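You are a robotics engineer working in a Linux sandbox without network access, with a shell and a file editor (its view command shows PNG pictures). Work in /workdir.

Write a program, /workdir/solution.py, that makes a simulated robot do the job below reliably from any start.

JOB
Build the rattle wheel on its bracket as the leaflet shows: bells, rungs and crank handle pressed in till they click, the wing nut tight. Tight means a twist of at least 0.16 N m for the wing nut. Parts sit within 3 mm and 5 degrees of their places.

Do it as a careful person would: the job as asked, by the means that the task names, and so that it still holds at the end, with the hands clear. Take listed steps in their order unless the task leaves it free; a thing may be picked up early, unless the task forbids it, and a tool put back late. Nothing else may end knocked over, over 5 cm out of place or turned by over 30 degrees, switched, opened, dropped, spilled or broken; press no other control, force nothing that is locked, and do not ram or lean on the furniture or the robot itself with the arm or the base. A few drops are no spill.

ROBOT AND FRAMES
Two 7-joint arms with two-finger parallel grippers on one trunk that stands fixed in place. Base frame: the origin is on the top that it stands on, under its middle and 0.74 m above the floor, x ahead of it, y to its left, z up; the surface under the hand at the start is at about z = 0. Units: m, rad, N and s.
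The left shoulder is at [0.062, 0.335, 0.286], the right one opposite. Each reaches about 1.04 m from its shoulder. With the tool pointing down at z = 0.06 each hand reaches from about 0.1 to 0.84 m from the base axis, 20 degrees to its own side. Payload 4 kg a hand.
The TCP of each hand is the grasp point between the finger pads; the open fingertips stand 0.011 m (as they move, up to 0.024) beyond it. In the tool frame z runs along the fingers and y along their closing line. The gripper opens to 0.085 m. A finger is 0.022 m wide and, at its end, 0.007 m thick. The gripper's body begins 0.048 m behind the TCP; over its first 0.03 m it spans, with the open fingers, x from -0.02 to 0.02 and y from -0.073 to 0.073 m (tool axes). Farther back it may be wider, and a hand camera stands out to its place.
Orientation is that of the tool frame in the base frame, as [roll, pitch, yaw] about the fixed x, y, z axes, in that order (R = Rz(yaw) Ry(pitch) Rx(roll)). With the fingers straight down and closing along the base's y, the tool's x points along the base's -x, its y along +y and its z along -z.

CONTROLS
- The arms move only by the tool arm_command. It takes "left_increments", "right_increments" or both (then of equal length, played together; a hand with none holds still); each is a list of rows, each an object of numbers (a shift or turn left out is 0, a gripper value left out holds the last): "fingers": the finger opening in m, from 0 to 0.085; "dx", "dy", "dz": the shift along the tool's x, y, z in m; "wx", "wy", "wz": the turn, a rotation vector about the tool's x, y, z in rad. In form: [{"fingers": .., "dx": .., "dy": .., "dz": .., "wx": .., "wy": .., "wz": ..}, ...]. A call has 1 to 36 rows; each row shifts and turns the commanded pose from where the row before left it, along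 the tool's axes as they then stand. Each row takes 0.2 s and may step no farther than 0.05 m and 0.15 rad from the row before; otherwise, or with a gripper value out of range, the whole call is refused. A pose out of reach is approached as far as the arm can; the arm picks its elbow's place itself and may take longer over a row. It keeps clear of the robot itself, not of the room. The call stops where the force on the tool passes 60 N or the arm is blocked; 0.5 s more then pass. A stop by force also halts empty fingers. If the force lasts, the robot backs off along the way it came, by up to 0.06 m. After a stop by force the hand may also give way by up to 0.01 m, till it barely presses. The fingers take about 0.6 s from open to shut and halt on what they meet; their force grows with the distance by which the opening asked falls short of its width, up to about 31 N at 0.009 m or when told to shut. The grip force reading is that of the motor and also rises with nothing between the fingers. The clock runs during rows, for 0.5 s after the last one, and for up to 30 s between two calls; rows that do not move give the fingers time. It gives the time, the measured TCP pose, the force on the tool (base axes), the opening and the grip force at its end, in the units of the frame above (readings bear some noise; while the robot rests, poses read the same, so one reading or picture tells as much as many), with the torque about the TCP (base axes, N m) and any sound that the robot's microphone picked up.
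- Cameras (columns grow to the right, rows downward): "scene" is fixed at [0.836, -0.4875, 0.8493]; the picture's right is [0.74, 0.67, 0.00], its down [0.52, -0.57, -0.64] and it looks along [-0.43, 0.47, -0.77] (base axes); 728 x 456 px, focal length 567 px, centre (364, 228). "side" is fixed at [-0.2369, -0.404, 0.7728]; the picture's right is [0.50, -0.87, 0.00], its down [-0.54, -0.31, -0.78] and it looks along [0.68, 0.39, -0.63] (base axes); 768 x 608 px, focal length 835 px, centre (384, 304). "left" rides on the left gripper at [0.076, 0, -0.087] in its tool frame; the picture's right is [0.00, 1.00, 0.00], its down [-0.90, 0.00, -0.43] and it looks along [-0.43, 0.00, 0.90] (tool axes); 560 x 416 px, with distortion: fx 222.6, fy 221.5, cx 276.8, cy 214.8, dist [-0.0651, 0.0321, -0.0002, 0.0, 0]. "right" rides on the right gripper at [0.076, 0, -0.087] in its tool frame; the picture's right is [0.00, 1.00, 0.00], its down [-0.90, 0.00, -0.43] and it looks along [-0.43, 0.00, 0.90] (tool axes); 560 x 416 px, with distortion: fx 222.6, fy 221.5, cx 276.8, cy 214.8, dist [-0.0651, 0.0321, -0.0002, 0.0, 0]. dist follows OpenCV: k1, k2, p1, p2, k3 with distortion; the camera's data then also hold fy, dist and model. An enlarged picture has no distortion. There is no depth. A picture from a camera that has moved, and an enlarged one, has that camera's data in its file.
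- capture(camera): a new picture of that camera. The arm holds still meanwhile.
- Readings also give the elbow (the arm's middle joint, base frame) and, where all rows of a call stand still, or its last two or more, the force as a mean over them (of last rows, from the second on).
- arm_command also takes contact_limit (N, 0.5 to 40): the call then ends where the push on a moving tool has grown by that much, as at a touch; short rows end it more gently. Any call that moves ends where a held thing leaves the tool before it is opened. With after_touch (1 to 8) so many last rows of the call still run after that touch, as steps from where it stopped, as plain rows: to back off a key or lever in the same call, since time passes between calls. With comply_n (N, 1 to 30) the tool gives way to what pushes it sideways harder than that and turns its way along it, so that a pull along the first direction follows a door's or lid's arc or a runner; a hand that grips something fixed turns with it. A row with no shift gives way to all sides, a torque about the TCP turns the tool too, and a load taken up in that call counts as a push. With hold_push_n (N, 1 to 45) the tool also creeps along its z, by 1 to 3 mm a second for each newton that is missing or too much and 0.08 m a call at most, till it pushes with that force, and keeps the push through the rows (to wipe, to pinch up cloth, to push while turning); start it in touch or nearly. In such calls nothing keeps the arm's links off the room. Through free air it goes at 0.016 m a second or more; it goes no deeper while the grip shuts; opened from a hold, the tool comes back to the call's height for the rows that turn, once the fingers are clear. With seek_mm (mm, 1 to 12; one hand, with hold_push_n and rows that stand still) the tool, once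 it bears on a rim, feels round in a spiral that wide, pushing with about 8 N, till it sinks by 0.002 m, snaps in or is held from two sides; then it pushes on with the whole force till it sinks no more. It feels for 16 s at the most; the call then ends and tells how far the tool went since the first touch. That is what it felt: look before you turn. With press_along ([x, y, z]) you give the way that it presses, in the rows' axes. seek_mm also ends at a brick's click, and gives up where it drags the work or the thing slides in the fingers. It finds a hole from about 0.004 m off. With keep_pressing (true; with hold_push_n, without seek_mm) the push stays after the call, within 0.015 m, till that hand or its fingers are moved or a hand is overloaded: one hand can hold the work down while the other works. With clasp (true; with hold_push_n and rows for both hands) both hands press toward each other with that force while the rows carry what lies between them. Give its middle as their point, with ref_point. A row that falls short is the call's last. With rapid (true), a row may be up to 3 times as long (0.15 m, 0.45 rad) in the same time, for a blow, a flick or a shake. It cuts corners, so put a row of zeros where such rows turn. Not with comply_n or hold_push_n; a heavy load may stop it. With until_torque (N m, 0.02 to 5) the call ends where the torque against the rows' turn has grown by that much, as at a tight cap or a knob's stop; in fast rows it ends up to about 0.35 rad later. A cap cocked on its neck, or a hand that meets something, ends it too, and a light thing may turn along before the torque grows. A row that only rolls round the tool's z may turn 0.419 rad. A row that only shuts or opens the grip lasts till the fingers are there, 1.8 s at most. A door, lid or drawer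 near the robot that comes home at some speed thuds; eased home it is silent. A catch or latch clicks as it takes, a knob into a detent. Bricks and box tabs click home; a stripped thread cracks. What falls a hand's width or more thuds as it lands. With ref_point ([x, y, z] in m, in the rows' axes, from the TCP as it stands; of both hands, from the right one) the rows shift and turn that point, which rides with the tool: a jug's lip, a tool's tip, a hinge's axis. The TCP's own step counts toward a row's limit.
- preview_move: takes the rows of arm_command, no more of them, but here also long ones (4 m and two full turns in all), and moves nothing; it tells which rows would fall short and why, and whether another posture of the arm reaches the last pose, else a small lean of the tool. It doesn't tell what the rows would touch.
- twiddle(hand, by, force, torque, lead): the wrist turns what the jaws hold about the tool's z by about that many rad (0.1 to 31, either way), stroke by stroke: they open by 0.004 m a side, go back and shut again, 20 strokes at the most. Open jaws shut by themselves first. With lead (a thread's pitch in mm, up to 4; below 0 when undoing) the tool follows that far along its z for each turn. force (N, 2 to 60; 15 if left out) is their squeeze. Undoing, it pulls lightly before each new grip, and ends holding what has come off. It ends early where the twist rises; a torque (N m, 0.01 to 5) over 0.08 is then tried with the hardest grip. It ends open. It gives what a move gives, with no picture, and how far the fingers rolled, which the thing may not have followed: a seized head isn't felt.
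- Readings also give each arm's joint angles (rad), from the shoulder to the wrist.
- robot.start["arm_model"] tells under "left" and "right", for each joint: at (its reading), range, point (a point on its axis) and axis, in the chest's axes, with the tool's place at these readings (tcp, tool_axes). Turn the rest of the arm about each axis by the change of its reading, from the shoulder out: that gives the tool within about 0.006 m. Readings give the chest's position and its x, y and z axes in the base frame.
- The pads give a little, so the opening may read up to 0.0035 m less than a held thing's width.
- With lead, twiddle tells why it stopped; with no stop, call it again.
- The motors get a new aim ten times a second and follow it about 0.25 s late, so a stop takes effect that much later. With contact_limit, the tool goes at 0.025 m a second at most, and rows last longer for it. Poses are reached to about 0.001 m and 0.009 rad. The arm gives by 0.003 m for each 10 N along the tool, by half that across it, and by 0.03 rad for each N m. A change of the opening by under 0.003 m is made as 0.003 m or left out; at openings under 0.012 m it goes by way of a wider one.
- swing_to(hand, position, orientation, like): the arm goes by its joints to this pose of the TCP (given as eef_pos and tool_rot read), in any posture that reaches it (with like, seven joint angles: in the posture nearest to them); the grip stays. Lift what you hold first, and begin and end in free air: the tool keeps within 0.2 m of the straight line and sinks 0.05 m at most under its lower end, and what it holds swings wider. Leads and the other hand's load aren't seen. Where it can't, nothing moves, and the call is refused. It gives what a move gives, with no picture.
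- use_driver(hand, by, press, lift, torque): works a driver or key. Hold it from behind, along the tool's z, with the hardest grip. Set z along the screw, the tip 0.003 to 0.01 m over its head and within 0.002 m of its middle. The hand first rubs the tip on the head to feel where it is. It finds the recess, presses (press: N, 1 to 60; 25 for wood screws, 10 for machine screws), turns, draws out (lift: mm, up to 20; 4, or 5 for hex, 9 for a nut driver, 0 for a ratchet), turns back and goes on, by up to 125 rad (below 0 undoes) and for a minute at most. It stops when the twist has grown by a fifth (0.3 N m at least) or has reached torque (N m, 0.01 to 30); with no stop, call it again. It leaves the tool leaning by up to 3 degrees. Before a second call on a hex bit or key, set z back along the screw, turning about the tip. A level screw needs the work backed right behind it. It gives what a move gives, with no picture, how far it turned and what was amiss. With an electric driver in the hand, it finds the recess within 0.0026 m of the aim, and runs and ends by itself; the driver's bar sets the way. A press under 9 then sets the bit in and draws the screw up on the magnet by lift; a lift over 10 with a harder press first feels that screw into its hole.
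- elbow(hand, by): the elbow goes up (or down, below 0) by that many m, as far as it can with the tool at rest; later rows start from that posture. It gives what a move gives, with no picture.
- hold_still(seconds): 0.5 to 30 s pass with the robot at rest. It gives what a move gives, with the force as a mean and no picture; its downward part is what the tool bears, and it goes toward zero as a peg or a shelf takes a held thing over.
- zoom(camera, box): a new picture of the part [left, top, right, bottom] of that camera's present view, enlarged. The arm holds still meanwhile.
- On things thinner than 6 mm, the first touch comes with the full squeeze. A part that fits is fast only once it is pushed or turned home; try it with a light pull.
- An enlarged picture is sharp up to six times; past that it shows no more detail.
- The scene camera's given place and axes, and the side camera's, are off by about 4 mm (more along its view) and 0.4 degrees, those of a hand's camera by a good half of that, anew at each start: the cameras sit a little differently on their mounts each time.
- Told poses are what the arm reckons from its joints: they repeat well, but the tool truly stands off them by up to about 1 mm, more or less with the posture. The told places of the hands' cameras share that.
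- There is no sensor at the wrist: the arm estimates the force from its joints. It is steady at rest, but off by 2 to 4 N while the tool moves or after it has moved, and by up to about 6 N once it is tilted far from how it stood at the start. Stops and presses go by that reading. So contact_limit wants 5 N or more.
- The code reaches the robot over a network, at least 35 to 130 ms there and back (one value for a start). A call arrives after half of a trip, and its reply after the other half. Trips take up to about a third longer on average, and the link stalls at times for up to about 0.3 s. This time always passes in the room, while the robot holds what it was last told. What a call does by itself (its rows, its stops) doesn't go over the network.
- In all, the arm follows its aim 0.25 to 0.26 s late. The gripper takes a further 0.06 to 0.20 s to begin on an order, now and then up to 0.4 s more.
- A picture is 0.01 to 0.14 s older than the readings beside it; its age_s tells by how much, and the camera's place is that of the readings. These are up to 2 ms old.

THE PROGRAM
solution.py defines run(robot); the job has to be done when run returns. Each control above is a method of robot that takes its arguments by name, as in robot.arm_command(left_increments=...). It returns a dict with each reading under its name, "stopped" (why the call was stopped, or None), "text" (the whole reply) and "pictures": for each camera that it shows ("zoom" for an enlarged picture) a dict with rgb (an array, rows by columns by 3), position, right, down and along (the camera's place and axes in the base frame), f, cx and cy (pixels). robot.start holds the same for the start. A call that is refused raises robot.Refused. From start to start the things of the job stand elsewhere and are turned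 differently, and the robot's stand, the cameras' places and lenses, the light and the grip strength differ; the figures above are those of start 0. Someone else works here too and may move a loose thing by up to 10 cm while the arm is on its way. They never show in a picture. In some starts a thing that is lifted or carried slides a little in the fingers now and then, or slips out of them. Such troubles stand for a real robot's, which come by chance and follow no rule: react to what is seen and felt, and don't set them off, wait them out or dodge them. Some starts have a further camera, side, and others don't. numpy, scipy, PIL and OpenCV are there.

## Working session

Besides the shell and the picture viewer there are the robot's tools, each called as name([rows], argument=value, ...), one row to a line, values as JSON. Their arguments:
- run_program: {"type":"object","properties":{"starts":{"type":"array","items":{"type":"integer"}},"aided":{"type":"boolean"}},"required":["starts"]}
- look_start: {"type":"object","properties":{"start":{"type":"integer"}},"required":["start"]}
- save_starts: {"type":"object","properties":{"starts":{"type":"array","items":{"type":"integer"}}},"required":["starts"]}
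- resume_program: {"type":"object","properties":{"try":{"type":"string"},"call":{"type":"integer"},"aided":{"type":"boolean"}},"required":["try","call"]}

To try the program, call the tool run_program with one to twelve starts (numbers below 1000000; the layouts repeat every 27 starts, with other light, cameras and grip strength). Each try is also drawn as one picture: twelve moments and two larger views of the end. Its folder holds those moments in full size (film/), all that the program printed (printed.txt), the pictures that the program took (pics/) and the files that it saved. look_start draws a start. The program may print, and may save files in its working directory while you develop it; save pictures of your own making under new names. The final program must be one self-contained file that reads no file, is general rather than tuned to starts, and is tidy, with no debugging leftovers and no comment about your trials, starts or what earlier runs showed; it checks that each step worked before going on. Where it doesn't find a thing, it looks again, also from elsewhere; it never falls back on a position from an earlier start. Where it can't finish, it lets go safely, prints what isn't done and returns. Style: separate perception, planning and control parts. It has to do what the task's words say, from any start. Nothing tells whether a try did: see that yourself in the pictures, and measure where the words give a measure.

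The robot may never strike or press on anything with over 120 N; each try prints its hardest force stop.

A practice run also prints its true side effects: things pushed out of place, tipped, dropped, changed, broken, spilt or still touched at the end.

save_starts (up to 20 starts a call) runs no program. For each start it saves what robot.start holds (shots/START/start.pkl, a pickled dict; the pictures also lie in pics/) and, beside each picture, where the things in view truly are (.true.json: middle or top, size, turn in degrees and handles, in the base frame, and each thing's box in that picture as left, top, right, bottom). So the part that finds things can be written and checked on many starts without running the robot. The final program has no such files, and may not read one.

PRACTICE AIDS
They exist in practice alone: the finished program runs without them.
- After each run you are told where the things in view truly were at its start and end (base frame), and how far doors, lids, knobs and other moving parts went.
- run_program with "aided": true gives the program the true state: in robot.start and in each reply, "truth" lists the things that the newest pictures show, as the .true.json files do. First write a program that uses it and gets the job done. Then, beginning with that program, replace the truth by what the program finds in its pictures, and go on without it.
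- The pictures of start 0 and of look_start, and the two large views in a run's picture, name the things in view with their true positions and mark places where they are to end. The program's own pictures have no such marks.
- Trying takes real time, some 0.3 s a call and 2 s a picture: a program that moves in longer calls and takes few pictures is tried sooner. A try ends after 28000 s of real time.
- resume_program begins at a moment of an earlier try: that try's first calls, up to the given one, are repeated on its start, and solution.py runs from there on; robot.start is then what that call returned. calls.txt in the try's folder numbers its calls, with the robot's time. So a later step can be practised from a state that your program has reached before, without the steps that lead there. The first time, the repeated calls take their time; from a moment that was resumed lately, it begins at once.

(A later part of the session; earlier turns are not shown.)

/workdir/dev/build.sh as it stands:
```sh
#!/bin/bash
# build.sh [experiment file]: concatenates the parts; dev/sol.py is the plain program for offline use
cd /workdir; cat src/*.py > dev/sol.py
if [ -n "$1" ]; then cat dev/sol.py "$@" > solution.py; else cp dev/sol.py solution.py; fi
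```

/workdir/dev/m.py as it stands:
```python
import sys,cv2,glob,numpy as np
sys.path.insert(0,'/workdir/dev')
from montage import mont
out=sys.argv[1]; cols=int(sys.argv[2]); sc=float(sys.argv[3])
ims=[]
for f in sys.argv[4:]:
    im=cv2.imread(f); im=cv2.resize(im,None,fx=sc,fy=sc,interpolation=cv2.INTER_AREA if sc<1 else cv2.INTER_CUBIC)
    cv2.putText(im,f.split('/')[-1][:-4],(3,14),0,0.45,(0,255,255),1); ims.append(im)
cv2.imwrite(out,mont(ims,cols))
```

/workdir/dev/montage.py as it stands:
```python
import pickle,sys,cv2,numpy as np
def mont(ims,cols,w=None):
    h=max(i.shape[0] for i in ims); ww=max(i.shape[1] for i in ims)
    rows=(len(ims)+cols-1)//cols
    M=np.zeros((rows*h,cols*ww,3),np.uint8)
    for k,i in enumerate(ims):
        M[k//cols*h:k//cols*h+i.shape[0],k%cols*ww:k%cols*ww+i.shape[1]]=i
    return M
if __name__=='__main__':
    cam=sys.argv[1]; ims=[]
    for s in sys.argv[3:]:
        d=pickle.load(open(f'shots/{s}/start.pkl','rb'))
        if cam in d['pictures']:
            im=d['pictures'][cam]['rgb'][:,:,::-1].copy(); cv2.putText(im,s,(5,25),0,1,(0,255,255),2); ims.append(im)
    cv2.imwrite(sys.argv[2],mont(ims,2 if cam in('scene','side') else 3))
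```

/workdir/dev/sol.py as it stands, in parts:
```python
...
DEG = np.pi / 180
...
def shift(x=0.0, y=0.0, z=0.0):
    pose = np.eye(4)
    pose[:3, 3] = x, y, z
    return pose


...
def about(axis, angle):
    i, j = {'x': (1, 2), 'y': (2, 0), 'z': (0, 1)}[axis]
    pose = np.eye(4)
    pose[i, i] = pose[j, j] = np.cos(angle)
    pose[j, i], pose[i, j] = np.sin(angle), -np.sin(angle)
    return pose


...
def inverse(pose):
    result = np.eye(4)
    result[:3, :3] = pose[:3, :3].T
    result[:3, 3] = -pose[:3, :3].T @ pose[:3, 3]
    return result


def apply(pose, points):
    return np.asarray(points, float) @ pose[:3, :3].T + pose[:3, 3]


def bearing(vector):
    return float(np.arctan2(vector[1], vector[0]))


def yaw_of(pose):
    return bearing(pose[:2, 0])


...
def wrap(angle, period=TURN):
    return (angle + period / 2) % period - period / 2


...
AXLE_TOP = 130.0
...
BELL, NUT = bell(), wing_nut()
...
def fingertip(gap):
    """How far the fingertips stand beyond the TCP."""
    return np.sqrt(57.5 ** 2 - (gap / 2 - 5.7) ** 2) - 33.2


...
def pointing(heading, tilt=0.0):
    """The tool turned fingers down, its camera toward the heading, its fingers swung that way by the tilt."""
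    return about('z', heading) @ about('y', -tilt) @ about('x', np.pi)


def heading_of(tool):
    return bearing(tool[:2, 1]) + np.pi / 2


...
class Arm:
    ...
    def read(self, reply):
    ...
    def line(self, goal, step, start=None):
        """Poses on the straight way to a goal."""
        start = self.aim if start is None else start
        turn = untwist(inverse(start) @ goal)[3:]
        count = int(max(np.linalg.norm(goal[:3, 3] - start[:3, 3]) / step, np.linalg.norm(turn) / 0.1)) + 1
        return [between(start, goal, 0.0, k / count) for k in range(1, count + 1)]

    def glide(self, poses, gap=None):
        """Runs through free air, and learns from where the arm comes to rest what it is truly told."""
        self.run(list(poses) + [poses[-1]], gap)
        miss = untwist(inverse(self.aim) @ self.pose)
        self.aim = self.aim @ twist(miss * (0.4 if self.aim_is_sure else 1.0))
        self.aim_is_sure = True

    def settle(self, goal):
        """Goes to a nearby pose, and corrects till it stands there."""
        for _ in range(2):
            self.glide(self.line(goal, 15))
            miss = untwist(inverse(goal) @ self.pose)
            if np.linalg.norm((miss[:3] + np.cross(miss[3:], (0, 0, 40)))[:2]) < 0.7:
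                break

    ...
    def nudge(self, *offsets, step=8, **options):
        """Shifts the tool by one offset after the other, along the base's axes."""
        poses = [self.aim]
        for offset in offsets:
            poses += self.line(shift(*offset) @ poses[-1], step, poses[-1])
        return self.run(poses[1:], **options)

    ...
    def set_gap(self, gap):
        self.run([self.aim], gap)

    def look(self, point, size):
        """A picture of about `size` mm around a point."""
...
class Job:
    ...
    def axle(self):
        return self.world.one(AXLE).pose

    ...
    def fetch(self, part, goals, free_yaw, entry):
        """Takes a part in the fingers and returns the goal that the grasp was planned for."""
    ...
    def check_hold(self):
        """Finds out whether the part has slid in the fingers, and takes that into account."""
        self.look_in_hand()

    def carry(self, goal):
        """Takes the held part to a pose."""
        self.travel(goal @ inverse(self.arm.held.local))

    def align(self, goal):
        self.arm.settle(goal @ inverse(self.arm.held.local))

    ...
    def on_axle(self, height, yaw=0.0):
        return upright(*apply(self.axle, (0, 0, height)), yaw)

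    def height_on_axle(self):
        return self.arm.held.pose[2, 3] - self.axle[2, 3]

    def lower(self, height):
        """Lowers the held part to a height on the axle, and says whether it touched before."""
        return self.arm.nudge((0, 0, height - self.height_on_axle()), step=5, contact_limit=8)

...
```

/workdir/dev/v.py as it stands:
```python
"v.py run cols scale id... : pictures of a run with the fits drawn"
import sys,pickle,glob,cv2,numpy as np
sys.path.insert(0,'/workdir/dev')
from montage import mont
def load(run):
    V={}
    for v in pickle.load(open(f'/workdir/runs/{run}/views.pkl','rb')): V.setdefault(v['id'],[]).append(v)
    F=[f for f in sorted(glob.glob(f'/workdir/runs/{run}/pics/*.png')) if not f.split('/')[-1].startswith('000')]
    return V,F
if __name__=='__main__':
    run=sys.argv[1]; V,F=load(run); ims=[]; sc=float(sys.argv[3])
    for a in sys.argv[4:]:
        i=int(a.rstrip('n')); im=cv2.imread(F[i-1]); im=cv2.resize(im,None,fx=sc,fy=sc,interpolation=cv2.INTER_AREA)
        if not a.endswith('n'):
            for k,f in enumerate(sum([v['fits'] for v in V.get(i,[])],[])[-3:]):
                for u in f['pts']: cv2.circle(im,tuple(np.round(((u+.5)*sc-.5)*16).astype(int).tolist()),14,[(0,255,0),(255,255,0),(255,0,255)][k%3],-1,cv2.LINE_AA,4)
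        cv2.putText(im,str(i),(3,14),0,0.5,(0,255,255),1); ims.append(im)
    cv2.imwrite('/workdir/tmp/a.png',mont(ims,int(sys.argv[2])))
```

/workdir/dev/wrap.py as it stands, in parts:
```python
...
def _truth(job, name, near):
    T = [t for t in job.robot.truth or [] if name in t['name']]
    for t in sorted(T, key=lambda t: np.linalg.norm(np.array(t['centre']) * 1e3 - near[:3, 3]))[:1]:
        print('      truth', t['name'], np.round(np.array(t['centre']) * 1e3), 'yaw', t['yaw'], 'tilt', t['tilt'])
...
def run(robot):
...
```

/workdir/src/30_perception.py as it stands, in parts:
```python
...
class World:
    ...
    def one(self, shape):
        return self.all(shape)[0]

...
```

```bash
cd /workdir && python dev/v.py 014_start1 2 0.8 52n 55n && cp tmp/a.png tmp/b.png && python dev/v.py 014_start4 2 0.8 $(grep -A6 '^SLIP' runs/014_start4/out.txt >/dev/null; echo 52n 53n) && python dev/m.py tmp/a.png 1 1 tmp/b.png tmp/a.png; dev/lg 014_start4 228 300 | grep -v '^    plan'
```

```text
  #228 347s r (685.9 26.2 122.7 h30 t10.4) n2  F[0.3, -0.5, 9.2] Tz-0.02 g0.0 q7 -0.02  
  #229 348s r (687.0 26.7 122.7 h30 t10.7) n2  F[0.9, -1.1, 12.2] Tz0.02 g0.0 q7 -0.02  
  #230 348s r (686.8 26.9 122.5 h30 t10.9) n2  F[0.6, -1.7, 17.1] Tz0.03 g0.0 q7 -0.02  
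  #231 350s r (686.8 26.4 121.4 h30 t11.2) n2  F[1.2, 0.2, 19.2] Tz0.05 g0.0 q7 -0.02  ['heard: snap']
  #232 351s r (686.3 26.5 121.8 h30 t10.2) n3  F[0.2, 0.0, 4.8] Tz0.01 g0.0 q7 -0.02  
  #233 352s r (685.5 26.0 125.9 h30 t10.0) n3  F[-0.7, 1.3, 0.2] Tz0.09 g0.0 q7 -0.02  
== done rung 5 pressed in call 233 left 7 t 351.9 real 463
  #234 357s r (503.7 -139.2 117.6 h21 t20.0) n12  F[0.5, 2.6, 1.4] Tz-0.09 g23.9 q7 -0.14  
    locate rung pic[50] (522.1 -132.6 4.5 y-174.4 l0.0) sup 0.99 n186 d[ 0.3 -0.4  0.   0.   0.   0. ]
  #236 359s r (509.8 -136.4 99.8 h21 t20.0) n3  F[2.1, 1.9, 2.0] Tz0.04 g23.9 q7 -0.15  
  #237 360s r (519.0 -133.4 75.4 h21 t20.0) n6 contact=8 F[1.5, 0.5, 3.5] Tz0.06 g23.9 q7 -0.15  
  #238 362s r (518.8 -133.3 75.5 h20 t20.0) n1  F[2.2, 0.5, 2.2] Tz0.05 g12.1 q7 -0.15  
    fit rung pic[51] (521.3 -132.5 7.1 y-174.4 l1.5) sup 0.65 n359 d[ 0.7  0.4  2.6  0.4 -1.4  0. ]
      in hand, expected (521.9 -132.0 4.5 y-174.4 l0.0)
      truth spool rung [ 522. -132.   37.] yaw 96.0 tilt 0
  #240 364s r (613.1 -86.6 156.3 h13 t19.9) n20  F[1.9, 0.2, 2.2] Tz0.11 g0.0 q7 -0.28 stopped in row 10 (right hand): the held thing left the tool; the commanded pose is now the measured on
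SLIP the rung slipped out of the fingers (616.3 -86.1 85.2 y177.8 l0.3) sounds ['heard: snap']
  #241 366s r hold_still (613.1 -86.6 156.2 h13 t19.9) n0 seconds=1.5 F[2.3, 0.6, 2.5] Tz0.08 g0.0 q7 -0.28  
  #242 369s r (616.8 -86.0 214.1 h9 t0.2) n9  F[3.6, 1.5, 2.2] Tz-0.08 g0.0 q7 -0.24  
      truth spool rung [669. -47.  66.] yaw 166.0 tilt 0
      all [([0.658, -0.004, 0.066], 92.0, 0), ([0.669, -0.047, 0.066], 166.0, 0), ([0.712, -0.058, 0.066], 85.0, 0), ([0.731, 0.016, 0.066], 63.0, 0), ([0.689, 0.027, 0.066], 94.0, 0), ([0.5
== done rung 6 pressed in call 244 left 6 t 368.9 real 481
  #245 371s r (695.8 -17.2 169.3 h26 t10.0) n5  F[1.3, 0.3, 1.4] Tz-0.09 g0.0 q7 -0.01  
    fit hub disc pic[54] (700.0 -15.7 29.7 y15.5 l0.0) sup 0.89 n890 d[ 0.5 -0.7  0.7  0.   0.  -1.7]
  #247 373s r (857.3 -111.1 76.1 h19 t29.8) n7  F[0.1, 1.6, 1.3] Tz-0.09 g40.0 q7 0.08  
    locate cover disc pic[55] (882.9 -93.1 -0.9 y3.3 l0.0) sup 0.94 n330 d[-2.8  7.5 -0.9  0.   0.  -0.2]
  #249 374s r (854.0 -102.7 76.2 h18 t29.8) n2  F[0.6, -0.7, 3.4] Tz0.19 g40.0 q7 0.06  
    locate cover disc pic[56] (882.8 -93.1 -0.9 y-176.7 l0.0) sup 0.95 n342 d[ 0.1 -0.   0.1  0.   0.  -0. ]
  #251 376s r (862.9 -99.9 59.2 h18 t29.8) n3  F[2.4, 1.2, 2.4] Tz0.19 g40.0 q7 0.06  
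  #252 378s r (875.7 -95.6 37.7 h18 t29.8) n6 contact=8 F[1.4, 1.5, 0.8] Tz0.10 g40.0 q7 0.06  
  #253 379s r (875.6 -95.6 37.6 h18 t29.8) n1  F[0.8, 1.3, 1.7] Tz0.11 g27.6 q7 0.06  
    fit cover disc pic[57] (882.6 -93.2 -0.9 y-176.7 l0.1) sup 0.92 n343 d[ 0.2  0.  -0.  -0.   0.1 -0. ]
      in hand, expected (882.8 -93.2 -0.9 y-176.7 l0.0)
      truth cover disc [883. -93.  13.] yaw 153.0 tilt 0
  #255 383s r (692.4 -19.7 172.1 h30 t29.7) n16  F[-1.0, 1.6, 3.0] Tz-0.15 g27.6 q7 0.08  
    fit cover disc pic[58] (698.7 -15.9 133.6 y-164.6 l0.1) sup 0.93 n344 d[ 0.2  0.  -0.1 -0.   0.   0.1]
      in hand, expected (698.9 -15.9 133.6 y-164.7 l0.1)
      truth cover disc [700. -16. 148.] yaw 165.0 tilt 0
  #257 384s r (692.5 -19.7 172.2 h30 t29.7) n2  F[-1.0, 1.6, 3.0] Tz-0.15 g27.6 q7 0.08  
  #258 385s r (692.9 -19.2 172.5 h31 t29.7) n2  F[-0.4, 2.1, 1.6] Tz-0.21 g27.6 q7 0.09  
  #259 388s r (694.0 -18.4 125.3 h31 t29.8) n10 contact=8 F[2.1, 1.2, 4.6] Tz-0.09 g26.7 q7 0.09  
  #260 389s r (693.4 -18.6 123.4 h31 t29.8) n1  F[1.6, 2.4, 1.3] Tz-0.09 g40.0 q7 0.09  
  #261 391s r (696.8 -15.6 166.9 h26 t10.3) n9  F[2.2, 1.3, 1.8] Tz0.01 g40.0 q7 -0.00  
    fit cover disc pic[59] (700.2 -15.0 87.3 y-167.0 l0.0) sup 0.66 n466 d[-0.9  0.1  0.3  0.   0.  -2.5]
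    fit cover disc pic[59] (700.2 -15.0 87.3 y-171.4 l0.0) sup 0.68 n457 d[-0.9  0.   0.3  0.   0.  -1.9]
    fit cover disc pic[59] (700.2 -15.0 87.4 y-156.7 l0.0) sup 0.94 n486 d[-0.9  0.2  0.4  0.   0.   2.8]
== done cover disc on the rungs call 262 left 5 t 391.3 real 507
  #263 393s r (699.7 -15.0 141.2 h30 t9.9) n4  F[0.9, -0.3, -0.3] Tz0.09 g40.0 q7 0.06  
  #264 394s r (699.6 -15.2 125.2 h30 t9.9) n3  F[0.9, 2.3, 2.6] Tz0.08 g40.0 q7 0.06  
  #265 396s r (699.7 -15.2 125.4 h30 t9.9) n1  F[0.9, 1.7, 2.8] Tz0.08 g26.7 q7 0.06  
  #266 396s r (699.7 -15.9 125.4 h37 t9.9) n2  F[0.4, 0.1, 2.7] Tz0.02 g26.7 q7 0.18  
  #267 398s r (699.7 -15.8 125.3 h37 t9.9) n1  F[0.5, 0.0, 2.4] Tz0.02 g40.0 q7 0.18  
  #268 399s r (699.8 -15.7 150.6 h37 t9.9) n3  F[0.9, 0.5, 1.5] Tz0.07 g40.0 q7 0.18  
    fit cover disc pic[60] (699.9 -15.5 87.6 y-150.1 l0.0) sup 0.96 n459 d[-0.5  0.6  0.6  0.   0.   0. ]
== done wheel set as in the leaflet call 269 left 4 t 398.8 real 515
  #270 402s r (549.4 18.2 96.1 h20 t10.2) n10  F[3.6, 0.5, 0.7] Tz0.26 g36.0 q7 -0.30  
    locate washer pic[61] (557.6 21.3 25.5 y-174.4 l0.0) sup 0.89 n286 d[ 0.1 -0.1  0.   0.   0.   0. ]
  #272 404s r (552.9 19.8 77.5 h20 t10.1) n3  F[1.7, 1.0, 2.4] Tz0.16 g36.0 q7 -0.30  
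  #273 406s r (557.4 21.2 51.8 h21 t10.0) n6 contact=8 F[3.1, 1.0, 3.1] Tz0.17 g36.0 q7 -0.30  
  #274 407s r (557.4 21.2 51.8 h21 t10.0) n1  F[3.2, 1.0, 3.2] Tz0.16 g23.2 q7 -0.30  
    fit washer pic[62] (556.2 20.9 23.4 y-174.4 l2.4) sup 0.72 n321 d[ 1.4  0.3 -2.1  0.6 -2.3  0. ]
      in hand, expected (557.6 21.3 25.5 y-174.4 l0.0)
      truth nylon washer [558.  22.  29.] yaw 95.0 tilt 0
  #276 411s r (699.6 -15.0 160.3 h15 t10.1) n16  F[4.2, 0.9, 2.3] Tz0.16 g23.2 q7 -0.20  
    fit washer pic[63] (698.4 -15.3 131.8 y-179.8 l2.1) sup 0.70 n320 d[ 1.5  0.3 -2.1  0.6 -2.  -0. ]
      in hand, expected (699.8 -15.0 134.0 y-179.8 l0.1)
      truth nylon washer [700. -15. 138.] yaw 90.0 tilt 0
  #278 412s r (699.5 -15.0 160.4 h15 t10.1) n2  F[4.3, 0.8, 2.4] Tz0.16 g23.2 q7 -0.20  
  #279 413s r (699.5 -15.1 139.8 h15 t10.1) n5 contact=8 F[1.6, 1.2, 2.2] Tz0.08 g23.2 q7 -0.20  
  #280 415s r (699.4 -15.1 139.8 h15 t10.1) n1  F[1.5, 1.0, 1.9] Tz0.09 g36.0 q7 -0.20  
  #281 417s r (696.4 -16.5 168.8 h26 t10.2) n7  F[2.6, -0.2, 1.3] Tz0.01 g36.0 q7 -0.00  
    fit washer pic[64] (699.3 -15.1 113.2 y0.0 l0.0) sup 0.94 n210 d[0.  0.  0.1 0.  0.  0. ]
== done washer on the axle call 282 left 3 t 416.6 real 534
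    elif 'experiment' in _G: experiment(Job(_Proxy(robot)))
    try: job.steps[0][1]()
    raise Impasse('not written')
<run_path>.Impasse: not written
```

View /workdir/tmp/a.png

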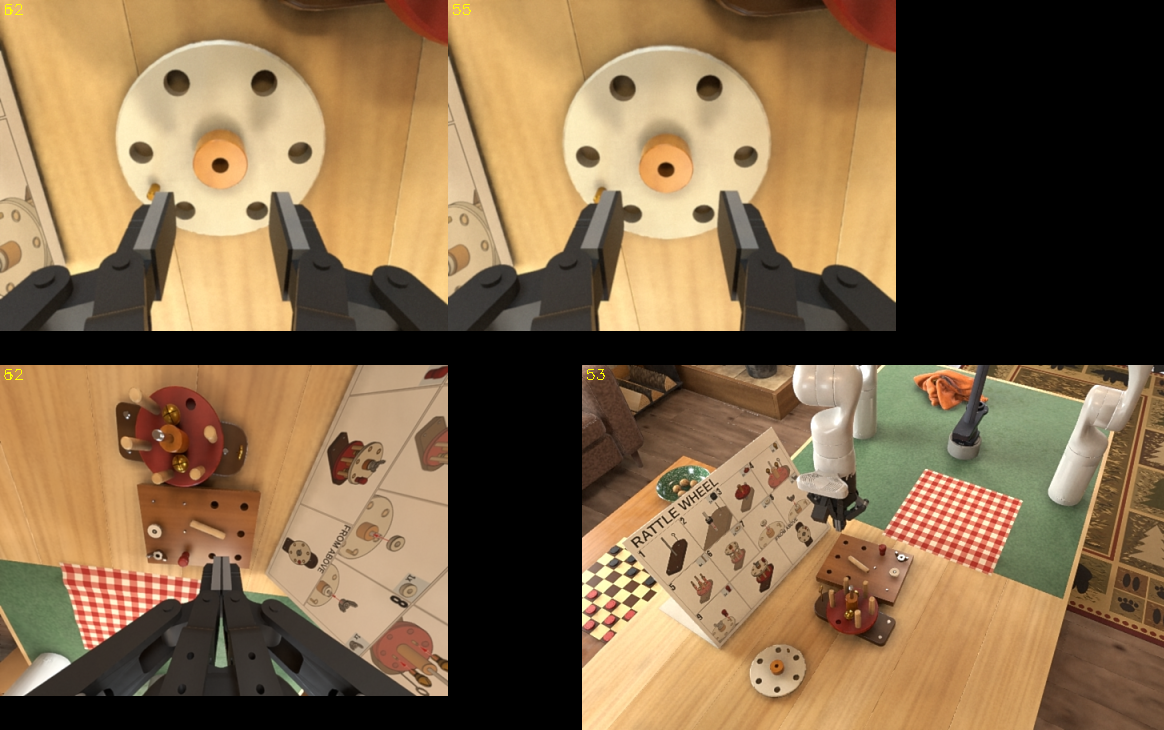

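```bash
cd /workdir && cat > dev/hand.py <<'E'
"in-hand statistics of runs"
import sys,re,glob,numpy as np
H={'spacer':7,'hub disc':29,'bell':14,'rung':32,'cover disc':13,'washer':3,'wing nut':10,'crank handle':15}
num=r'(-?[\d.]+)'
for f in sorted(sum([glob.glob(f'/workdir/runs/{a}*/out.txt') for a in sys.argv[1:]],[])):
    L=open(f).read().split('\n'); out=[]
    for i,l in enumerate(L):
        if 'in hand, expected' in l and 'truth' in L[i+1]:
            m=re.search(r'fit (.*) pic\[(\d+)\].*sup ([\d.]+).*d\[(.*)\]',L[i-1]); e=np.array(re.search(r'\(%s %s %s'%(num,num,num),l).groups(),float)
            t=re.search(r'\[(.*)\] yaw (\S+) tilt (\d+)',L[i+1]); c=np.array(t.group(1).split(),float)
            if not m or e[2]<40: continue
            d=c-e-[0,0,H[m.group(1)]]
            out.append('%s%s[%.0f %.0f %.0f t%s]'%('**' if np.abs(d).max()>1.7 or int(t.group(3))>1 else '',m.group(1)[:3]+m.group(2),*d,t.group(3)))
    print(f.split('/')[-2],' '.join(out))
E
python dev/hand.py 014; W=150 dev/lg 014_start1 168 191 | grep -v '^    '; grep -c . runs/014_start1/out.txt; grep -h snap runs/014_start[124]/out.txt | awk '{print $2,$9,$10,$11,$12}' | tr '\n' ';'
```

```text
014_start0 spa12[-0 0 1 t0] hub17[0 1 1 t0]
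014_start1 spa12[-0 1 0 t0] hub17[0 1 0 t0] bel22[0 2 1 t0] **bel26[-1 3 1 t0] run30[-0 1 0 t1] run34[-0 2 0 t0] run38[-0 1 0 t0] **run42[-0 2 -0 t0] run46[-0 1 0 t1] run50[-1 1 0 t0]
014_start2 spa12[-1 -0 -1 t0] hub17[-1 0 -0 t0] bel22[-1 1 -0 t0] bel26[0 -0 0 t0] run30[-1 -0 0 t0] run34[-0 0 -1 t0] run38[-1 -0 -0 t1] run42[-1 1 0 t0] run46[0 0 -1 t0] run50[-0 0 -0 t0] cov55[-1 -0 0 t0]
014_start3 spa12[-0 0 1 t1]
014_start4 spa12[-0 0 1 t0] hub17[0 0 1 t0] bel23[1 1 0 t0] bel29[1 1 0 t0] run33[1 0 1 t0] run37[-0 1 0 t0] run41[1 1 1 t0] **run45[0 0 2 t1] run49[-0 1 1 t0] cov58[1 -0 1 t0] was63[0 0 1 t0]
014_start5 
  #168 256s r (619.1 -7.7 117.7 h-40 t0.2) n12  F[-1.6, -0.2, -0.8] Tz-0.01 g24.4 q7 -1.06  
  #170 257s r (618.7 -6.1 98.7 h-40 t0.4) n3  F[-0.1, 0.2, 1.7] Tz0.04 g24.4 q7 -1.06  
  #171 259s r (618.4 -6.0 72.8 h-40 t0.2) n6 contact=8 F[-1.6, -1.0, -0.2] Tz-0.04 g24.4 q7 -1.06  
  #172 260s r (618.4 -5.9 73.2 h-40 t0.2) n1  F[-1.5, -1.0, 0.2] Tz-0.03 g12.0 q7 -1.06  
  #174 265s r (374.5 50.9 119.2 h-26 t0.0) n21  F[-0.9, -0.6, 0.0] Tz-0.06 g12.0 q7 -1.13  
  #177 266s r (375.2 50.2 114.2 h-26 t0.0) n2  F[-1.0, -0.9, -0.1] Tz-0.04 g12.0 q7 -1.13  
  #178 267s r (373.7 50.6 113.2 h-26 t0.0) n2  F[0.4, -0.1, 0.5] Tz0.00 g12.0 q7 -1.13  
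  #179 268s r (375.0 50.7 103.1 h-26 t0.1) n4 contact=8 F[-1.2, -0.9, 3.7] Tz0.07 g12.0 q7 -1.12  
  #180 269s r (375.9 50.7 102.8 h-26 t0.3) n2  F[-0.3, -1.8, 9.7] Tz0.00 g12.0 q7 -1.12  
  #181 270s r (375.7 50.5 102.7 h-26 t0.4) n2  F[-0.7, -1.9, 13.6] Tz0.02 g12.0 q7 -1.12  
  #182 271s r (374.7 50.7 102.3 h-26 t0.4) n2  F[0.2, -2.1, 15.4] Tz-0.04 g12.0 q7 -1.12  
  #183 272s r (374.7 50.8 102.6 h-26 t0.1) n2  F[-0.1, -0.7, 4.3] Tz-0.04 g12.0 q7 -1.12  
  #184 274s r (374.7 50.9 102.6 h-26 t0.0) n1  F[-0.6, 0.0, 0.0] Tz-0.02 g24.4 q7 -1.12  
  #185 275s r (374.6 50.5 128.6 h-26 t0.0) n4  F[-0.7, -0.8, -0.6] Tz-0.03 g24.4 q7 -1.14  
  #186 277s r (374.4 49.7 128.3 h-25 t0.0) n7  F[-0.8, -0.9, -0.1] Tz0.00 g0.0 q7 -1.12  
  #187 278s r (374.1 50.7 122.0 h-25 t0.1) n3 contact=8 F[-1.6, -1.6, 6.9] Tz0.00 g0.0 q7 -1.11  
  #188 279s r (375.2 50.8 121.9 h-25 t0.3) n2  F[-1.4, 0.4, 12.1] Tz-0.05 g0.0 q7 -1.11  
  #189 280s r (374.4 51.2 121.0 h-24 t0.5) n2  F[-1.7, -0.9, 18.4] Tz-0.04 g0.0 q7 -1.11  ['heard: snap']
  #190 281s r (374.5 51.1 121.2 h-24 t0.2) n2  F[-0.9, 0.2, 8.7] Tz-0.01 g0.0 q7 -1.11  
  #191 282s r (374.1 49.6 125.6 h-25 t0.0) n3  F[-0.7, -0.4, -1.2] Tz-0.18 g0.0 q7 -1.12  
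== done rung 6 pressed in call 191 left 6 t 282.2 real 371
312
124s n2 F[0.4, -2.5, 18.8];156s n2 F[0.0, -2.5, 18.1];177s n2 F[-2.6, 0.4, 13.4];196s n2 F[-1.5, -1.0, 10.6];214s n2 F[-1.7, -1.9, 10.5];232s n2 F[-1.3, -2.1, 11.6];250s n2 F[-2.0, -0.4, 9.6];280s n2 F[-1.7, -0.9, 18.4];125s n2 F[-0.9, 0.9, 23.4];146s n2 F[-1.7, -0.5, 13.4];164s n2 F[-2.3, -2.9, 11.1];181s n2 F[0.3, -1.2, 9.8];199s n2 F[1.5, 0.0, 12.5];217s n2 F[-0.5, -2.2, 10.0];248s n2 F[0.3, 1.4, 22.0];267s n2 F[-0.8, -0.1, 12.0];127s n4 contact=8 F[1.7, -0.7,;191s n2 F[0.2, -3.6, 26.5];225s n2 F[0.9, -0.9, 22.4];255s n2 F[-1.0, -0.6, 18.4];274s n2 F[0.0, 0.5, 10.9];312s n2 F[0.9, 0.2, 23.5];350s n2 F[1.2, 0.2, 19.2];the (616.3 -86.1 85.2 y177.8;
```

```bash
cd /workdir && W=150 dev/lg 014_start1 66 92;  grep -n 'mount\|fit axle' runs/014_start*/out.txt | cut -c1-170
```

```text
  #66 122s r (408.0 -11.5 94.4 h103 t0.4) n2  F[-0.2, -1.7, 8.1] Tz0.03 g0.0 q7 0.93  
  #67 123s r (408.6 -11.0 94.0 h103 t0.6) n2  F[-0.3, -2.5, 15.4] Tz0.06 g0.0 q7 0.93  
  #68 124s r (408.8 -11.7 93.2 h103 t0.8) n2  F[0.4, -2.5, 18.8] Tz0.10 g0.0 q7 0.93  ['heard: snap']
  #69 125s r (407.7 -11.7 93.5 h103 t0.3) n2  F[0.6, -0.9, 2.4] Tz0.06 g0.0 q7 0.93  
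  #70 126s r (407.5 -11.7 100.7 h103 t0.3) n3  F[-1.1, 0.5, -0.5] Tz-0.01 g0.0 q7 0.93  
== done bell 1 pressed in call 70 left 13 t 126.4 real 199
    plan cost 1.69 right pick (572.9 -59.4 56.5 h95 t-10.0) place (393.5 40.0 78.2 h105 t-10.0) 1.0s
    plan cost 1.69 right pick (572.9 -59.4 56.5 h95 t-10.0) place (393.5 40.0 78.2 h105 t-10.0) 0.9s
  #71 132s r (572.3 -51.8 100.9 h95 t-10.3) n13  F[-0.8, -0.9, -0.1] Tz0.07 g32.0 q7 0.96  
    locate bell pic[23] (573.3 -61.0 19.8 y4.9 l0.0) sup 0.78 n255 d[ 0.2 -0.7  0.   0.   0.   0. ]
  #73 133s r (573.0 -55.4 82.1 h95 t-10.3) n3  F[-0.9, -1.1, 1.1] Tz-0.14 g32.0 q7 0.96  
  #74 135s r (573.0 -60.7 56.5 h95 t-10.3) n6 contact=8 F[-0.4, 1.5, 1.7] Tz0.05 g32.0 q7 0.95  
  #75 136s r (572.6 -59.7 56.5 h95 t-9.8) n1  F[0.1, 0.3, 1.0] Tz-0.01 g20.0 q7 0.95  
    fit bell pic[24] (572.5 -59.6 20.9 y4.9 l1.1) sup 0.75 n285 d[ 0.   1.5  1.1  1.1 -0.  -0. ]
      in hand, expected (572.6 -61.1 19.8 y4.9 l0.0)
      truth brass bell [573. -59.  34.] yaw -85.0 tilt 1
  #77 140s r (393.6 40.5 94.6 h105 t-9.8) n20  F[-0.4, 0.5, -1.0] Tz0.11 g20.0 q7 0.73  
    fit hub disc pic[25] (400.4 13.9 29.7 y103.9 l0.0) sup 0.62 n328 d[-0.2 -0.   0.3  0.   0.  -1. ]
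    fit hub disc pic[25] (400.4 14.0 29.9 y97.7 l0.0) sup 0.91 n321 d[-0.1 -0.   0.4  0.   0.  -2.3]
    fit bell pic[26] (393.6 40.6 59.0 y15.1 l1.4) sup 0.79 n283 d[ 0.   1.5  1.1  1.4 -0.   0. ]
      in hand, expected (393.9 39.1 57.9 y15.1 l0.2)
      truth brass bell [393.  42.  73.] yaw -75.0 tilt 0
  #80 142s r (397.1 41.2 89.8 h105 t-9.8) n2  F[-0.6, -0.2, -0.4] Tz0.00 g20.0 q7 0.73  
  #81 143s r (397.3 42.0 85.6 h105 t-9.8) n4 contact=8 F[-0.2, -0.6, 0.6] Tz-0.08 g20.0 q7 0.73 TOUCH4 
  #82 144s r (399.5 41.4 85.2 h105 t-9.8) n4  F[-0.4, -1.8, 5.4] Tz-0.02 g20.0 q7 0.73  
  #83 146s r (395.0 41.7 84.9 h105 t-9.8) n4  F[-1.4, -1.4, 6.5] Tz0.02 g20.0 q7 0.72  
  #84 147s r (397.7 43.4 84.9 h105 t-9.8) n4  F[-1.7, -0.7, 4.8] Tz0.12 g20.0 q7 0.73  
  #85 148s r (396.3 40.1 84.8 h105 t-9.7) n4  F[-0.3, -1.3, 4.9] Tz0.02 g20.0 q7 0.73  
  #86 150s r (396.0 43.9 84.5 h105 t-9.8) n4  F[-1.4, 0.1, 5.6] Tz-0.14 g20.0 q7 0.72  
  #87 151s r (397.5 40.1 81.9 h105 t-9.8) n4  F[0.9, -0.9, -0.2] Tz0.00 g20.0 q7 0.73  
  #88 152s r (397.6 40.1 78.0 h105 t-9.8) n2 contact=8 F[0.5, -0.3, 2.9] Tz0.01 g20.0 q7 0.73  
  #89 153s r (398.0 40.2 77.7 h105 t-9.6) n2  F[-1.0, 0.3, 8.6] Tz0.04 g20.0 q7 0.73  
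  #90 154s r (398.1 40.2 77.5 h105 t-9.6) n2  F[-1.2, -0.1, 13.9] Tz0.04 g20.0 q7 0.72  
  #91 155s r (398.1 40.2 77.4 h105 t-9.5) n2  F[-0.4, -0.2, 15.0] Tz0.03 g20.0 q7 0.72  
  #92 156s r (397.6 40.0 76.9 h105 t-9.5) n2  F[0.0, -2.5, 18.1] Tz0.06 g20.0 q7 0.72  ['heard: snap']
runs/014_start0/out.txt:25:    mount [-0.66  2.82  3.75] [ 3.51 -1.44 -0.08] (555.4 -89.7 -0.7 y3.7 l0.2) (0.5298373910306314,)
runs/014_start0/out.txt:31:    fit axle pic[8, 9] (399.7 14.5 -0.8 y89.5 l0.0) sup 0.91 n706 d[-0.4 -0.3 -0.4  0.   0.   0. ]
runs/014_start0/out.txt:81:  File "solution.py", line 1427, in mount_hub
runs/014_start1/out.txt:25:    mount [-0.65  0.85 -2.36] [ 5.39 -0.76 -0.3 ] (570.9 -35.4 -0.2 y4.9 l0.2) (0.5118793307368236,)
runs/014_start1/out.txt:31:    fit axle pic[8, 9] (400.3 14.0 -0.5 y89.4 l0.0) sup 0.88 n722 d[ 0.2 -0.5 -0.3  0.   0.   0. ]
runs/014_start1/out.txt:308:  File "solution.py", line 1475, in mount_cover
runs/014_start2/out.txt:25:    mount [-1.99  1.12  2.93] [ 3.63 -0.33 -0.33] (552.4 -52.0 0.6 y-5.8 l0.1) (0.7288616864361953,)
runs/014_start2/out.txt:31:    fit axle pic[8, 9] (400.5 14.2 0.5 y90.2 l0.0) sup 0.84 n708 d[-0.4 -0.7 -0.2  0.   0.   0. ]
runs/014_start2/out.txt:299:  File "solution.py", line 1478, in mount_cover
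runs/014_start3/out.txt:25:    mount [-4.21 -1.03  3.73] [-0.69 -0.82  0.13] (478.1 -77.6 -0.5 y-5.2 l0.1) (0.6300112802661598,)
runs/014_start3/out.txt:31:    fit axle pic[8, 9] (350.0 -35.3 -0.1 y89.8 l0.0) sup 0.50 n1190 d[-0.3 -0.9  0.3  0.   0.   0. ]
runs/014_start3/out.txt:58:  File "solution.py", line 1411, in mount_spacer
runs/014_start4/out.txt:25:    mount [ 1.76 -0.09  2.68] [ 0.52  1.2  -2.09] (565.0 -53.5 -0.5 y-174.4 l0.2) (0.7862094583221703,)
runs/014_start4/out.txt:31:    fit axle pic[8, 9] (699.2 -15.2 -1.0 y-90.1 l0.0) sup 0.85 n1008 d[-0.4  0.5 -0.3  0.   0.   0. ]
runs/014_start4/out.txt:404:  File "solution.py", line 1567, in mount_nut
runs/014_start5/out.txt:25:    mount [ 0.36 -0.02  1.73] [2.04 2.15 4.03] (546.0 -118.4 -0.5 y24.6 l0.1) (0.5392011417674448,)
runs/014_start5/out.txt:31:    fit axle pic[8, 9] (399.2 15.5 -1.4 y89.7 l0.0) sup 0.83 n435 d[ 1.   0.4 -0.9  0.   0.   0. ]
runs/014_start5/out.txt:46:  File "solution.py", line 1409, in mount_spacer
```

```bash
cd /workdir && cat > dev/e1.py <<'E'

RESUME=('014_start4',282)
def turn(job,angle,step=0.12,dz=0,**kw):
    arm=job.arm; c=shift(*job.axle[:3,3]); n=int(abs(angle)/step)+1
    return arm.run([shift(z=dz*k/n)@c@about('z',angle*k/n)@inverse(c)@arm.aim for k in range(1,n+1)],**kw)
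def see(job):
    job.arm.look(apply(job.axle,(0,0,130)),70); _truth(job,'nut',job.axle); _truth(job,'cover',job.axle)
def experiment(job):
    arm=job.arm; part=job.world.one(NUT)
    goal=job.fetch(part,[job.on_axle(130)],True,AXLE_TOP+12)
    out=bearing(job.axle[:3,3]-arm.shoulder)
    rel=heading_of(arm.pose)-yaw_of(part.pose)
    above=job.on_axle(135,out+50*DEG-rel)
    job.carry(above); job.check_hold(); job.align(above)
    job.lower(118); print('      nut base',job.height_on_axle()); see(job)
    arm.nudge((0,0,-3),(0,0,0))
    for k in range(4):
        turn(job,-25*DEG); print('      nut base',job.height_on_axle())
    see(job)
    arm.nudge((0,0,3),(0,0,0)); arm.nudge((0,0,3),(0,0,0)); arm.nudge((0,0,3),(0,0,0)); see(job)
E
dev/build.sh dev/e1.py dev/wrap.py
```

```text
(no output)
```

resume_program(try="014_start4", call=282, aided=true)

```text
start 4: the program ran to its end; ended at 441 s after 21 calls; force stops 0; side effects: rr nut is still touched; picture: runs/015_start4/film.png
truly, at the start (base frame, m): axle spacer middle [0.608, 0.027, 0.027], turned 96.0 degrees; hub disc middle [0.808, 0.091, 0.029], turned -88.0 degrees; cover disc middle [0.883, -0.093, 0.013], turned 153.0 degrees; nylon washer middle [0.558, 0.022, 0.029], turned 96.0 degrees; spool rung middle [0.617, -0.073, 0.037], turned 96.0 degrees; spool rung middle [0.622, -0.123, 0.037], turned 96.0 degrees; spool rung middle [0.568, -0.078, 0.037], turned 96.0 degrees; spool rung middle [0.572, -0.127, 0.037], turned 96.0 degrees; spool rung middle [0.518, -0.083, 0.037], turned 96.0 degrees; spool rung middle [0.523, -0.132, 0.037], turned 96.0 degrees; brass bell middle [0.612, -0.023, 0.034], turned 96.0 degrees; brass bell middle [0.563, -0.028, 0.034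], turned 96.0 degrees; crank handle middle [0.513, -0.033, 0.035], turned 96.0 degrees; wing nut middle [0.508, 0.017, 0.03], turned -94.0 degrees; rattle wheel leaflet middle [0.684, -0.314, 0.133], turned 175.0 degrees; parts holder middle [0.565, -0.053, 0.016], turned -174.0 degrees
truly, at the end (base frame, m): axle spacer middle [0.7, -0.015, 0.023], turned 93.0 degrees; hub disc middle [0.7, -0.015, 0.059], turned 180.0 degrees; cover disc middle [0.7, -0.015, 0.101], turned -180.0 degrees; nylon washer middle [0.7, -0.015, 0.117], turned 90.0 degrees; spool rung middle [0.656, -0.014, 0.066], turned 106.0 degrees; spool rung middle [0.678, -0.052, 0.066], turned 180.0 degrees; spool rung middle [0.722, -0.053, 0.066], turned 99.0 degrees; spool rung middle [0.722, 0.023, 0.066], turned 77.0 degrees; spool rung middle [0.679, 0.024, 0.066], turned 108.0 degrees; spool rung middle [0.574, -0.068, 0.026], turned 165.0 degrees; brass bell middle [0.723, -0.002, 0.056], turned -46.0 degrees; brass bell middle [0.678, -0.027, 0.056], turned 35.0 degrees; crank handle middle [0.513, -0.033, 0.035], turned 96.0 degrees; wing nut middle [0.7, -0.015, 0.138], turned 157.0 degrees; parts holder middle [0.565, -0.053, 0.016], turned -174.0 degrees; rattle wheel leaflet middle [0.684, -0.314, 0.133], turned 175.0 degrees

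[]
```

```bash
cd /workdir && dev/lg 015_start4 0; ls runs/015_start4/pics/*.png
```

```text
    plan cost 2.00 right pick (507.8 15.4 47.7 h86 t10.0) place (698.4 -15.7 157.3 h30 t10.0)
  #283 420s r (507.1 7.5 92.9 h85 t10.1) n10  F[1.8, 1.4, 1.9] Tz0.13 g30.1 q7 0.79  
    locate wing nut pic[1] (507.4 16.3 19.5 y-95.0 l0.0) sup 0.69 n462 d[ 0.  -0.5  0.   0.   0.  -0.6]
  #285 421s r (506.7 11.2 73.3 h85 t10.1) n3  F[1.1, 1.6, 1.9] Tz0.24 g30.1 q7 0.77  
  #286 423s r (507.2 15.7 48.3 h85 t10.1) n6 contact=8 F[1.1, -0.2, 1.6] Tz0.22 g30.1 q7 0.76  
  #287 424s r (507.1 15.5 48.2 h85 t10.1) n1  F[1.3, 0.0, 2.3] Tz0.20 g17.0 q7 0.76  
    fit wing nut pic[2] (507.2 16.7 19.6 y-94.7 l0.8) sup 0.70 n349 d[-0.3  0.1  0.2 -0.   0.8  0.3]
      in hand, expected (507.1 16.4 19.5 y-95.0 l0.0)
      truth wing nut [507.  17.  30.] yaw -95.0 tilt 0
  #289 428s r (699.2 -15.3 163.6 h77 t9.8) n18  F[1.6, 2.2, 1.2] Tz0.12 g17.0 q7 0.87  
    fit wing nut pic[3] (699.5 -13.8 136.2 y-102.2 l0.2) sup 0.73 n329 d[-0.8 -0.   1.3  0.   0.2  1.1]
      in hand, expected (699.3 -14.6 134.9 y-103.2 l0.3)
      truth wing nut [700. -14. 145.] yaw -103.0 tilt 0
  #291 430s r (699.3 -16.0 162.2 h76 t10.1) n2  F[3.6, -0.5, 1.8] Tz0.12 g17.0 q7 0.87  
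  #292 431s r (699.6 -16.0 156.7 h76 t10.3) n4 contact=8 F[1.7, 1.2, 3.2] Tz0.17 g17.0 q7 0.87 TOUCH4 
      nut base 128.95204989033422
      truth wing nut [700. -15. 138.] yaw -104.0 tilt 0
      truth cover disc [700. -15. 101.] yaw -180.0 tilt 0
  #294 432s r (699.5 -16.0 156.7 h76 t10.5) n2  F[3.4, 2.4, 6.4] Tz0.15 g17.0 q7 0.87  
  #295 434s r (699.2 -15.9 156.6 h51 t10.5) n4  F[2.9, 0.4, 5.3] Tz0.10 g17.0 q7 0.43  
      nut base 128.85450109141468
  #296 435s r (698.8 -15.7 156.7 h27 t10.8) n4  F[3.3, 1.2, 7.3] Tz0.14 g17.0 q7 -0.02  
      nut base 128.96168846906366
  #297 436s r (698.6 -15.3 156.6 h1 t10.9) n4  F[6.1, 1.1, 4.9] Tz0.11 g17.0 q7 -0.47  
      nut base 128.86311432689735
  #298 438s r (698.8 -14.9 156.5 h-24 t10.9) n4  F[5.7, 1.9, 4.0] Tz0.07 g17.0 q7 -0.90  
      nut base 128.7629440982603
      truth wing nut [700. -15. 138.] yaw 157.0 tilt 0
      truth cover disc [700. -15. 101.] yaw -180.0 tilt 0
  #300 439s r (698.8 -14.9 156.5 h-24 t10.9) n2  F[7.4, 2.7, 0.3] Tz0.09 g17.0 q7 -0.90  
  #301 440s r (698.8 -14.9 156.5 h-24 t10.8) n2  F[9.0, 3.5, -3.2] Tz0.09 g17.0 q7 -0.90  
  #302 441s r (698.9 -14.9 156.5 h-23 t10.8) n2  F[10.6, 4.3, -6.7] Tz0.06 g17.0 q7 -0.90  
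      truth wing nut [700. -15. 138.] yaw 157.0 tilt 0
      truth cover disc [700. -15. 101.] yaw -180.0 tilt 0
runs/015_start4/pics/319_zoom.png
runs/015_start4/pics/321_zoom.png
runs/015_start4/pics/325_zoom.png
runs/015_start4/pics/327_zoom.png
runs/015_start4/pics/330_zoom.png
runs/015_start4/pics/337_zoom.png
runs/015_start4/pics/341_zoom.png
```

```bash
cd /workdir && cat > dev/e1.py <<'E'

RESUME=('015_start4',303); AT=299
def see(job):
    v=job.arm.look(apply(job.axle,(0,0,132)),70)
    t=[t for t in job.robot.truth if 'nut' in t['name']][0]; c=[t for t in job.robot.truth if 'cover' in t['name']]
    print('      nut',t['centre'],t['foot_top_z'],t['yaw'],t['tilt'],'cover',[x['yaw'] for x in c]); return t
def experiment(job):
    arm=job.arm; part=arm.held; out=bearing(job.axle[:3,3]-arm.shoulder)
    arm.nudge((0,0,3),(0,0,0)); wing=yaw_of(part.pose)
    arm.held=None; arm.set_gap(46)
    lean=about('z',out)@about('y',-5*DEG)@about('z',-out)
    def fork(h): return shift(*apply(job.axle,(0,0,131)))@lean@pointing(h)@shift(z=6-fingertip(21))
    def roll(a,step=0.4,**kw):
        n=int(abs(a)/step)+1
        return arm.run([arm.aim@about('z',-a*k/n) for k in range(1,n+1)],**kw)
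    start=out+wrap(wing-out-90*DEG-20*DEG,np.pi)+90*DEG   # heading with the wings along x, less the play
    arm.glide(arm.line(fork(start),15)); arm.settle(fork(start))
    for k in range(20):
        t=see(job)
        if t['foot_top_z'][0]<0.1215: break
        arm.set_gap(21)
        a=-np.pi-(0 if k else 0)
        if roll(a,0.3,until_torque=0.25): print('STOP'); see(job); return
        arm.set_gap(46); roll(-a)
    for j in range(4):
        arm.set_gap(21); done=0
        for k in range(18):
            roll(-10*DEG,0.09); done+=10
            if abs(arm.torque[2])>0.4: break
        see(job); arm.set_gap(46); see(job)
        if done<180: break
        roll(np.pi)
E
dev/build.sh dev/e1.py dev/wrap.py
```

```text
(no output)
```

resume_program(try="015_start4", call=299, aided=true)

```text
start 4: the program ran to its end; ended at 465 s after 14 calls; force stops 0; side effects: none; picture: runs/016_start4/film.png
truly, at the start (base frame, m): axle spacer middle [0.608, 0.027, 0.027], turned 96.0 degrees; hub disc middle [0.808, 0.091, 0.029], turned -88.0 degrees; cover disc middle [0.883, -0.093, 0.013], turned 153.0 degrees; nylon washer middle [0.558, 0.022, 0.029], turned 96.0 degrees; spool rung middle [0.617, -0.073, 0.037], turned 96.0 degrees; spool rung middle [0.622, -0.123, 0.037], turned 96.0 degrees; spool rung middle [0.568, -0.078, 0.037], turned 96.0 degrees; spool rung middle [0.572, -0.127, 0.037], turned 96.0 degrees; spool rung middle [0.518, -0.083, 0.037], turned 96.0 degrees; spool rung middle [0.523, -0.132, 0.037], turned 96.0 degrees; brass bell middle [0.612, -0.023, 0.034], turned 96.0 degrees; brass bell middle [0.563, -0.028, 0.034], turned 96.0 degrees; crank handle middle [0.513, -0.033, 0.035], turned 96.0 degrees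; wing nut middle [0.508, 0.017, 0.03], turned -94.0 degrees; rattle wheel leaflet middle [0.684, -0.314, 0.133], turned 175.0 degrees; parts holder middle [0.565, -0.053, 0.016], turned -174.0 degrees
truly, at the end (base frame, m): hub disc middle [0.7, -0.015, 0.059], turned 180.0 degrees; cover disc middle [0.7, -0.015, 0.101], turned -180.0 degrees; nylon washer middle [0.7, -0.015, 0.117], turned 90.0 degrees; spool rung middle [0.656, -0.014, 0.066], turned 106.0 degrees; spool rung middle [0.678, -0.052, 0.066], turned 180.0 degrees; spool rung middle [0.722, -0.053, 0.066], turned 99.0 degrees; spool rung middle [0.722, 0.023, 0.066], turned 77.0 degrees; spool rung middle [0.679, 0.024, 0.066], turned 108.0 degrees; spool rung middle [0.574, -0.068, 0.026], turned 165.0 degrees; crank handle middle [0.513, -0.033, 0.035], turned 96.0 degrees; wing nut middle [0.7, -0.015, 0.137], turned -97.0 degrees; parts holder middle [0.565, -0.053, 0.016], turned -174.0 degrees; rattle wheel leaflet middle [0.684, -0.314, 0.133], turned 175.0 degrees; checked napkin middle [0.29, 0.08, 0.001], its own corners [[0.438, 0.23, 0.002], [0.14, 0.23, 0.0], [0.14, -0.07, 0.0], [0.44, -0.07, 0.0]], 100% lying open
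STOP

[]
```

```bash
cd /workdir && dev/lg 016_start4 0 | grep -v 'n1  F\|n8  F' | head -120
```

```text
  #300 439s r (698.8 -15.2 156.4 h-23 t10.9) n2  F[6.8, 3.4, 0.3] Tz0.08 g17.0 q7 -0.90  
  #302 447s r (696.4 -16.5 144.5 h137 t-4.8) n29  F[1.9, -0.1, 2.6] Tz0.03 g46.5 q7 1.81  
  #303 448s r (696.9 -15.8 148.0 h137 t-4.7) n2  F[2.2, 0.0, 2.3] Tz-0.04 g46.5 q7 1.81  
  #304 449s r (697.6 -15.5 147.7 h137 t-5.3) n2  F[3.0, -0.8, 0.4] Tz-0.04 g46.5 q7 1.81  
      nut [0.7, -0.015, 0.138] [0.128, 0.147] 157.0 0 cover [-180.0]
  #307 456s r (697.2 -15.4 148.5 h-44 t5.2) n11 until_t=0.25 F[2.4, 1.4, -0.7] Tz0.07 g21.7 q7 -0.98  
      nut [0.7, -0.015, 0.137] [0.128, 0.147] -7.0 0 cover [-180.0]
  #312 465s r (697.8 -15.9 148.3 h52 t5.1) n11 until_t=0.25 F[3.0, 3.2, 0.3] Tz0.01 g21.7 q7 0.54 stopped in row 6 (right hand): the torque grew by the amount asked; the commanded pose is no
STOP
      nut [0.7, -0.015, 0.137] [0.127, 0.146] -97.0 0 cover [-180.0]
```

```bash
cd /workdir && sed -i "s/if roll(a,0.3,until_torque=0.25): print('STOP'); see(job); return/roll(a,0.3)/; s/for k in range(20):/for k in range(30):/; s/<0.1215/<0.1205/" dev/e1.py && dev/build.sh dev/e1.py dev/wrap.py
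```

```text
(no output)
```

resume_program(try="015_start4", call=299, aided=true)

```text
start 4: the program ran to its end; ended at 562 s after 67 calls; force stops 0; side effects: none; picture: runs/017_start4/film.png
truly, at the start (base frame, m): axle spacer middle [0.608, 0.027, 0.027], turned 96.0 degrees; hub disc middle [0.808, 0.091, 0.029], turned -88.0 degrees; cover disc middle [0.883, -0.093, 0.013], turned 153.0 degrees; nylon washer middle [0.558, 0.022, 0.029], turned 96.0 degrees; spool rung middle [0.617, -0.073, 0.037], turned 96.0 degrees; spool rung middle [0.622, -0.123, 0.037], turned 96.0 degrees; spool rung middle [0.568, -0.078, 0.037], turned 96.0 degrees; spool rung middle [0.572, -0.127, 0.037], turned 96.0 degrees; spool rung middle [0.518, -0.083, 0.037], turned 96.0 degrees; spool rung middle [0.523, -0.132, 0.037], turned 96.0 degrees; brass bell middle [0.612, -0.023, 0.034], turned 96.0 degrees; brass bell middle [0.563, -0.028, 0.034], turned 96.0 degrees; crank handle middle [0.513, -0.033, 0.035], turned 96.0 degrees; wing nut middle [0.508, 0.017, 0.03], turned -94.0 degrees; rattle wheel leaflet middle [0.684, -0.314, 0.133], turned 175.0 degrees; parts holder middle [0.565, -0.053, 0.016], turned -174.0 degrees
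truly, at the end (base frame, m): hub disc middle [0.7, -0.015, 0.059], turned 180.0 degrees; cover disc middle [0.7, -0.015, 0.101], turned -180.0 degrees; nylon washer middle [0.7, -0.015, 0.117], turned 90.0 degrees; spool rung middle [0.656, -0.014, 0.066], turned 106.0 degrees; spool rung middle [0.678, -0.052, 0.066], turned 180.0 degrees; spool rung middle [0.722, -0.053, 0.066], turned 99.0 degrees; spool rung middle [0.722, 0.023, 0.066], turned 77.0 degrees; spool rung middle [0.679, 0.024, 0.066], turned 108.0 degrees; spool rung middle [0.574, -0.068, 0.026], turned 165.0 degrees; crank handle middle [0.513, -0.033, 0.035], turned 96.0 degrees; wing nut middle [0.7, -0.015, 0.13], turned -91.0 degrees; parts holder middle [0.565, -0.053, 0.016], turned -174.0 degrees; rattle wheel leaflet middle [0.684, -0.314, 0.133], turned 175.0 degrees; checked napkin middle [0.29, 0.08, 0.001], its own corners [[0.438, 0.23, 0.002], [0.14, 0.23, 0.0], [0.14, -0.07, 0.0], [0.44, -0.07, 0.0]], 100% lying open
Traceback (most recent call last):
<run_path>.Setback: the right arm was stopped: stopped in row 2 (right hand): the held thing left the tool; the commanded pose is now the measured one

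[]
```

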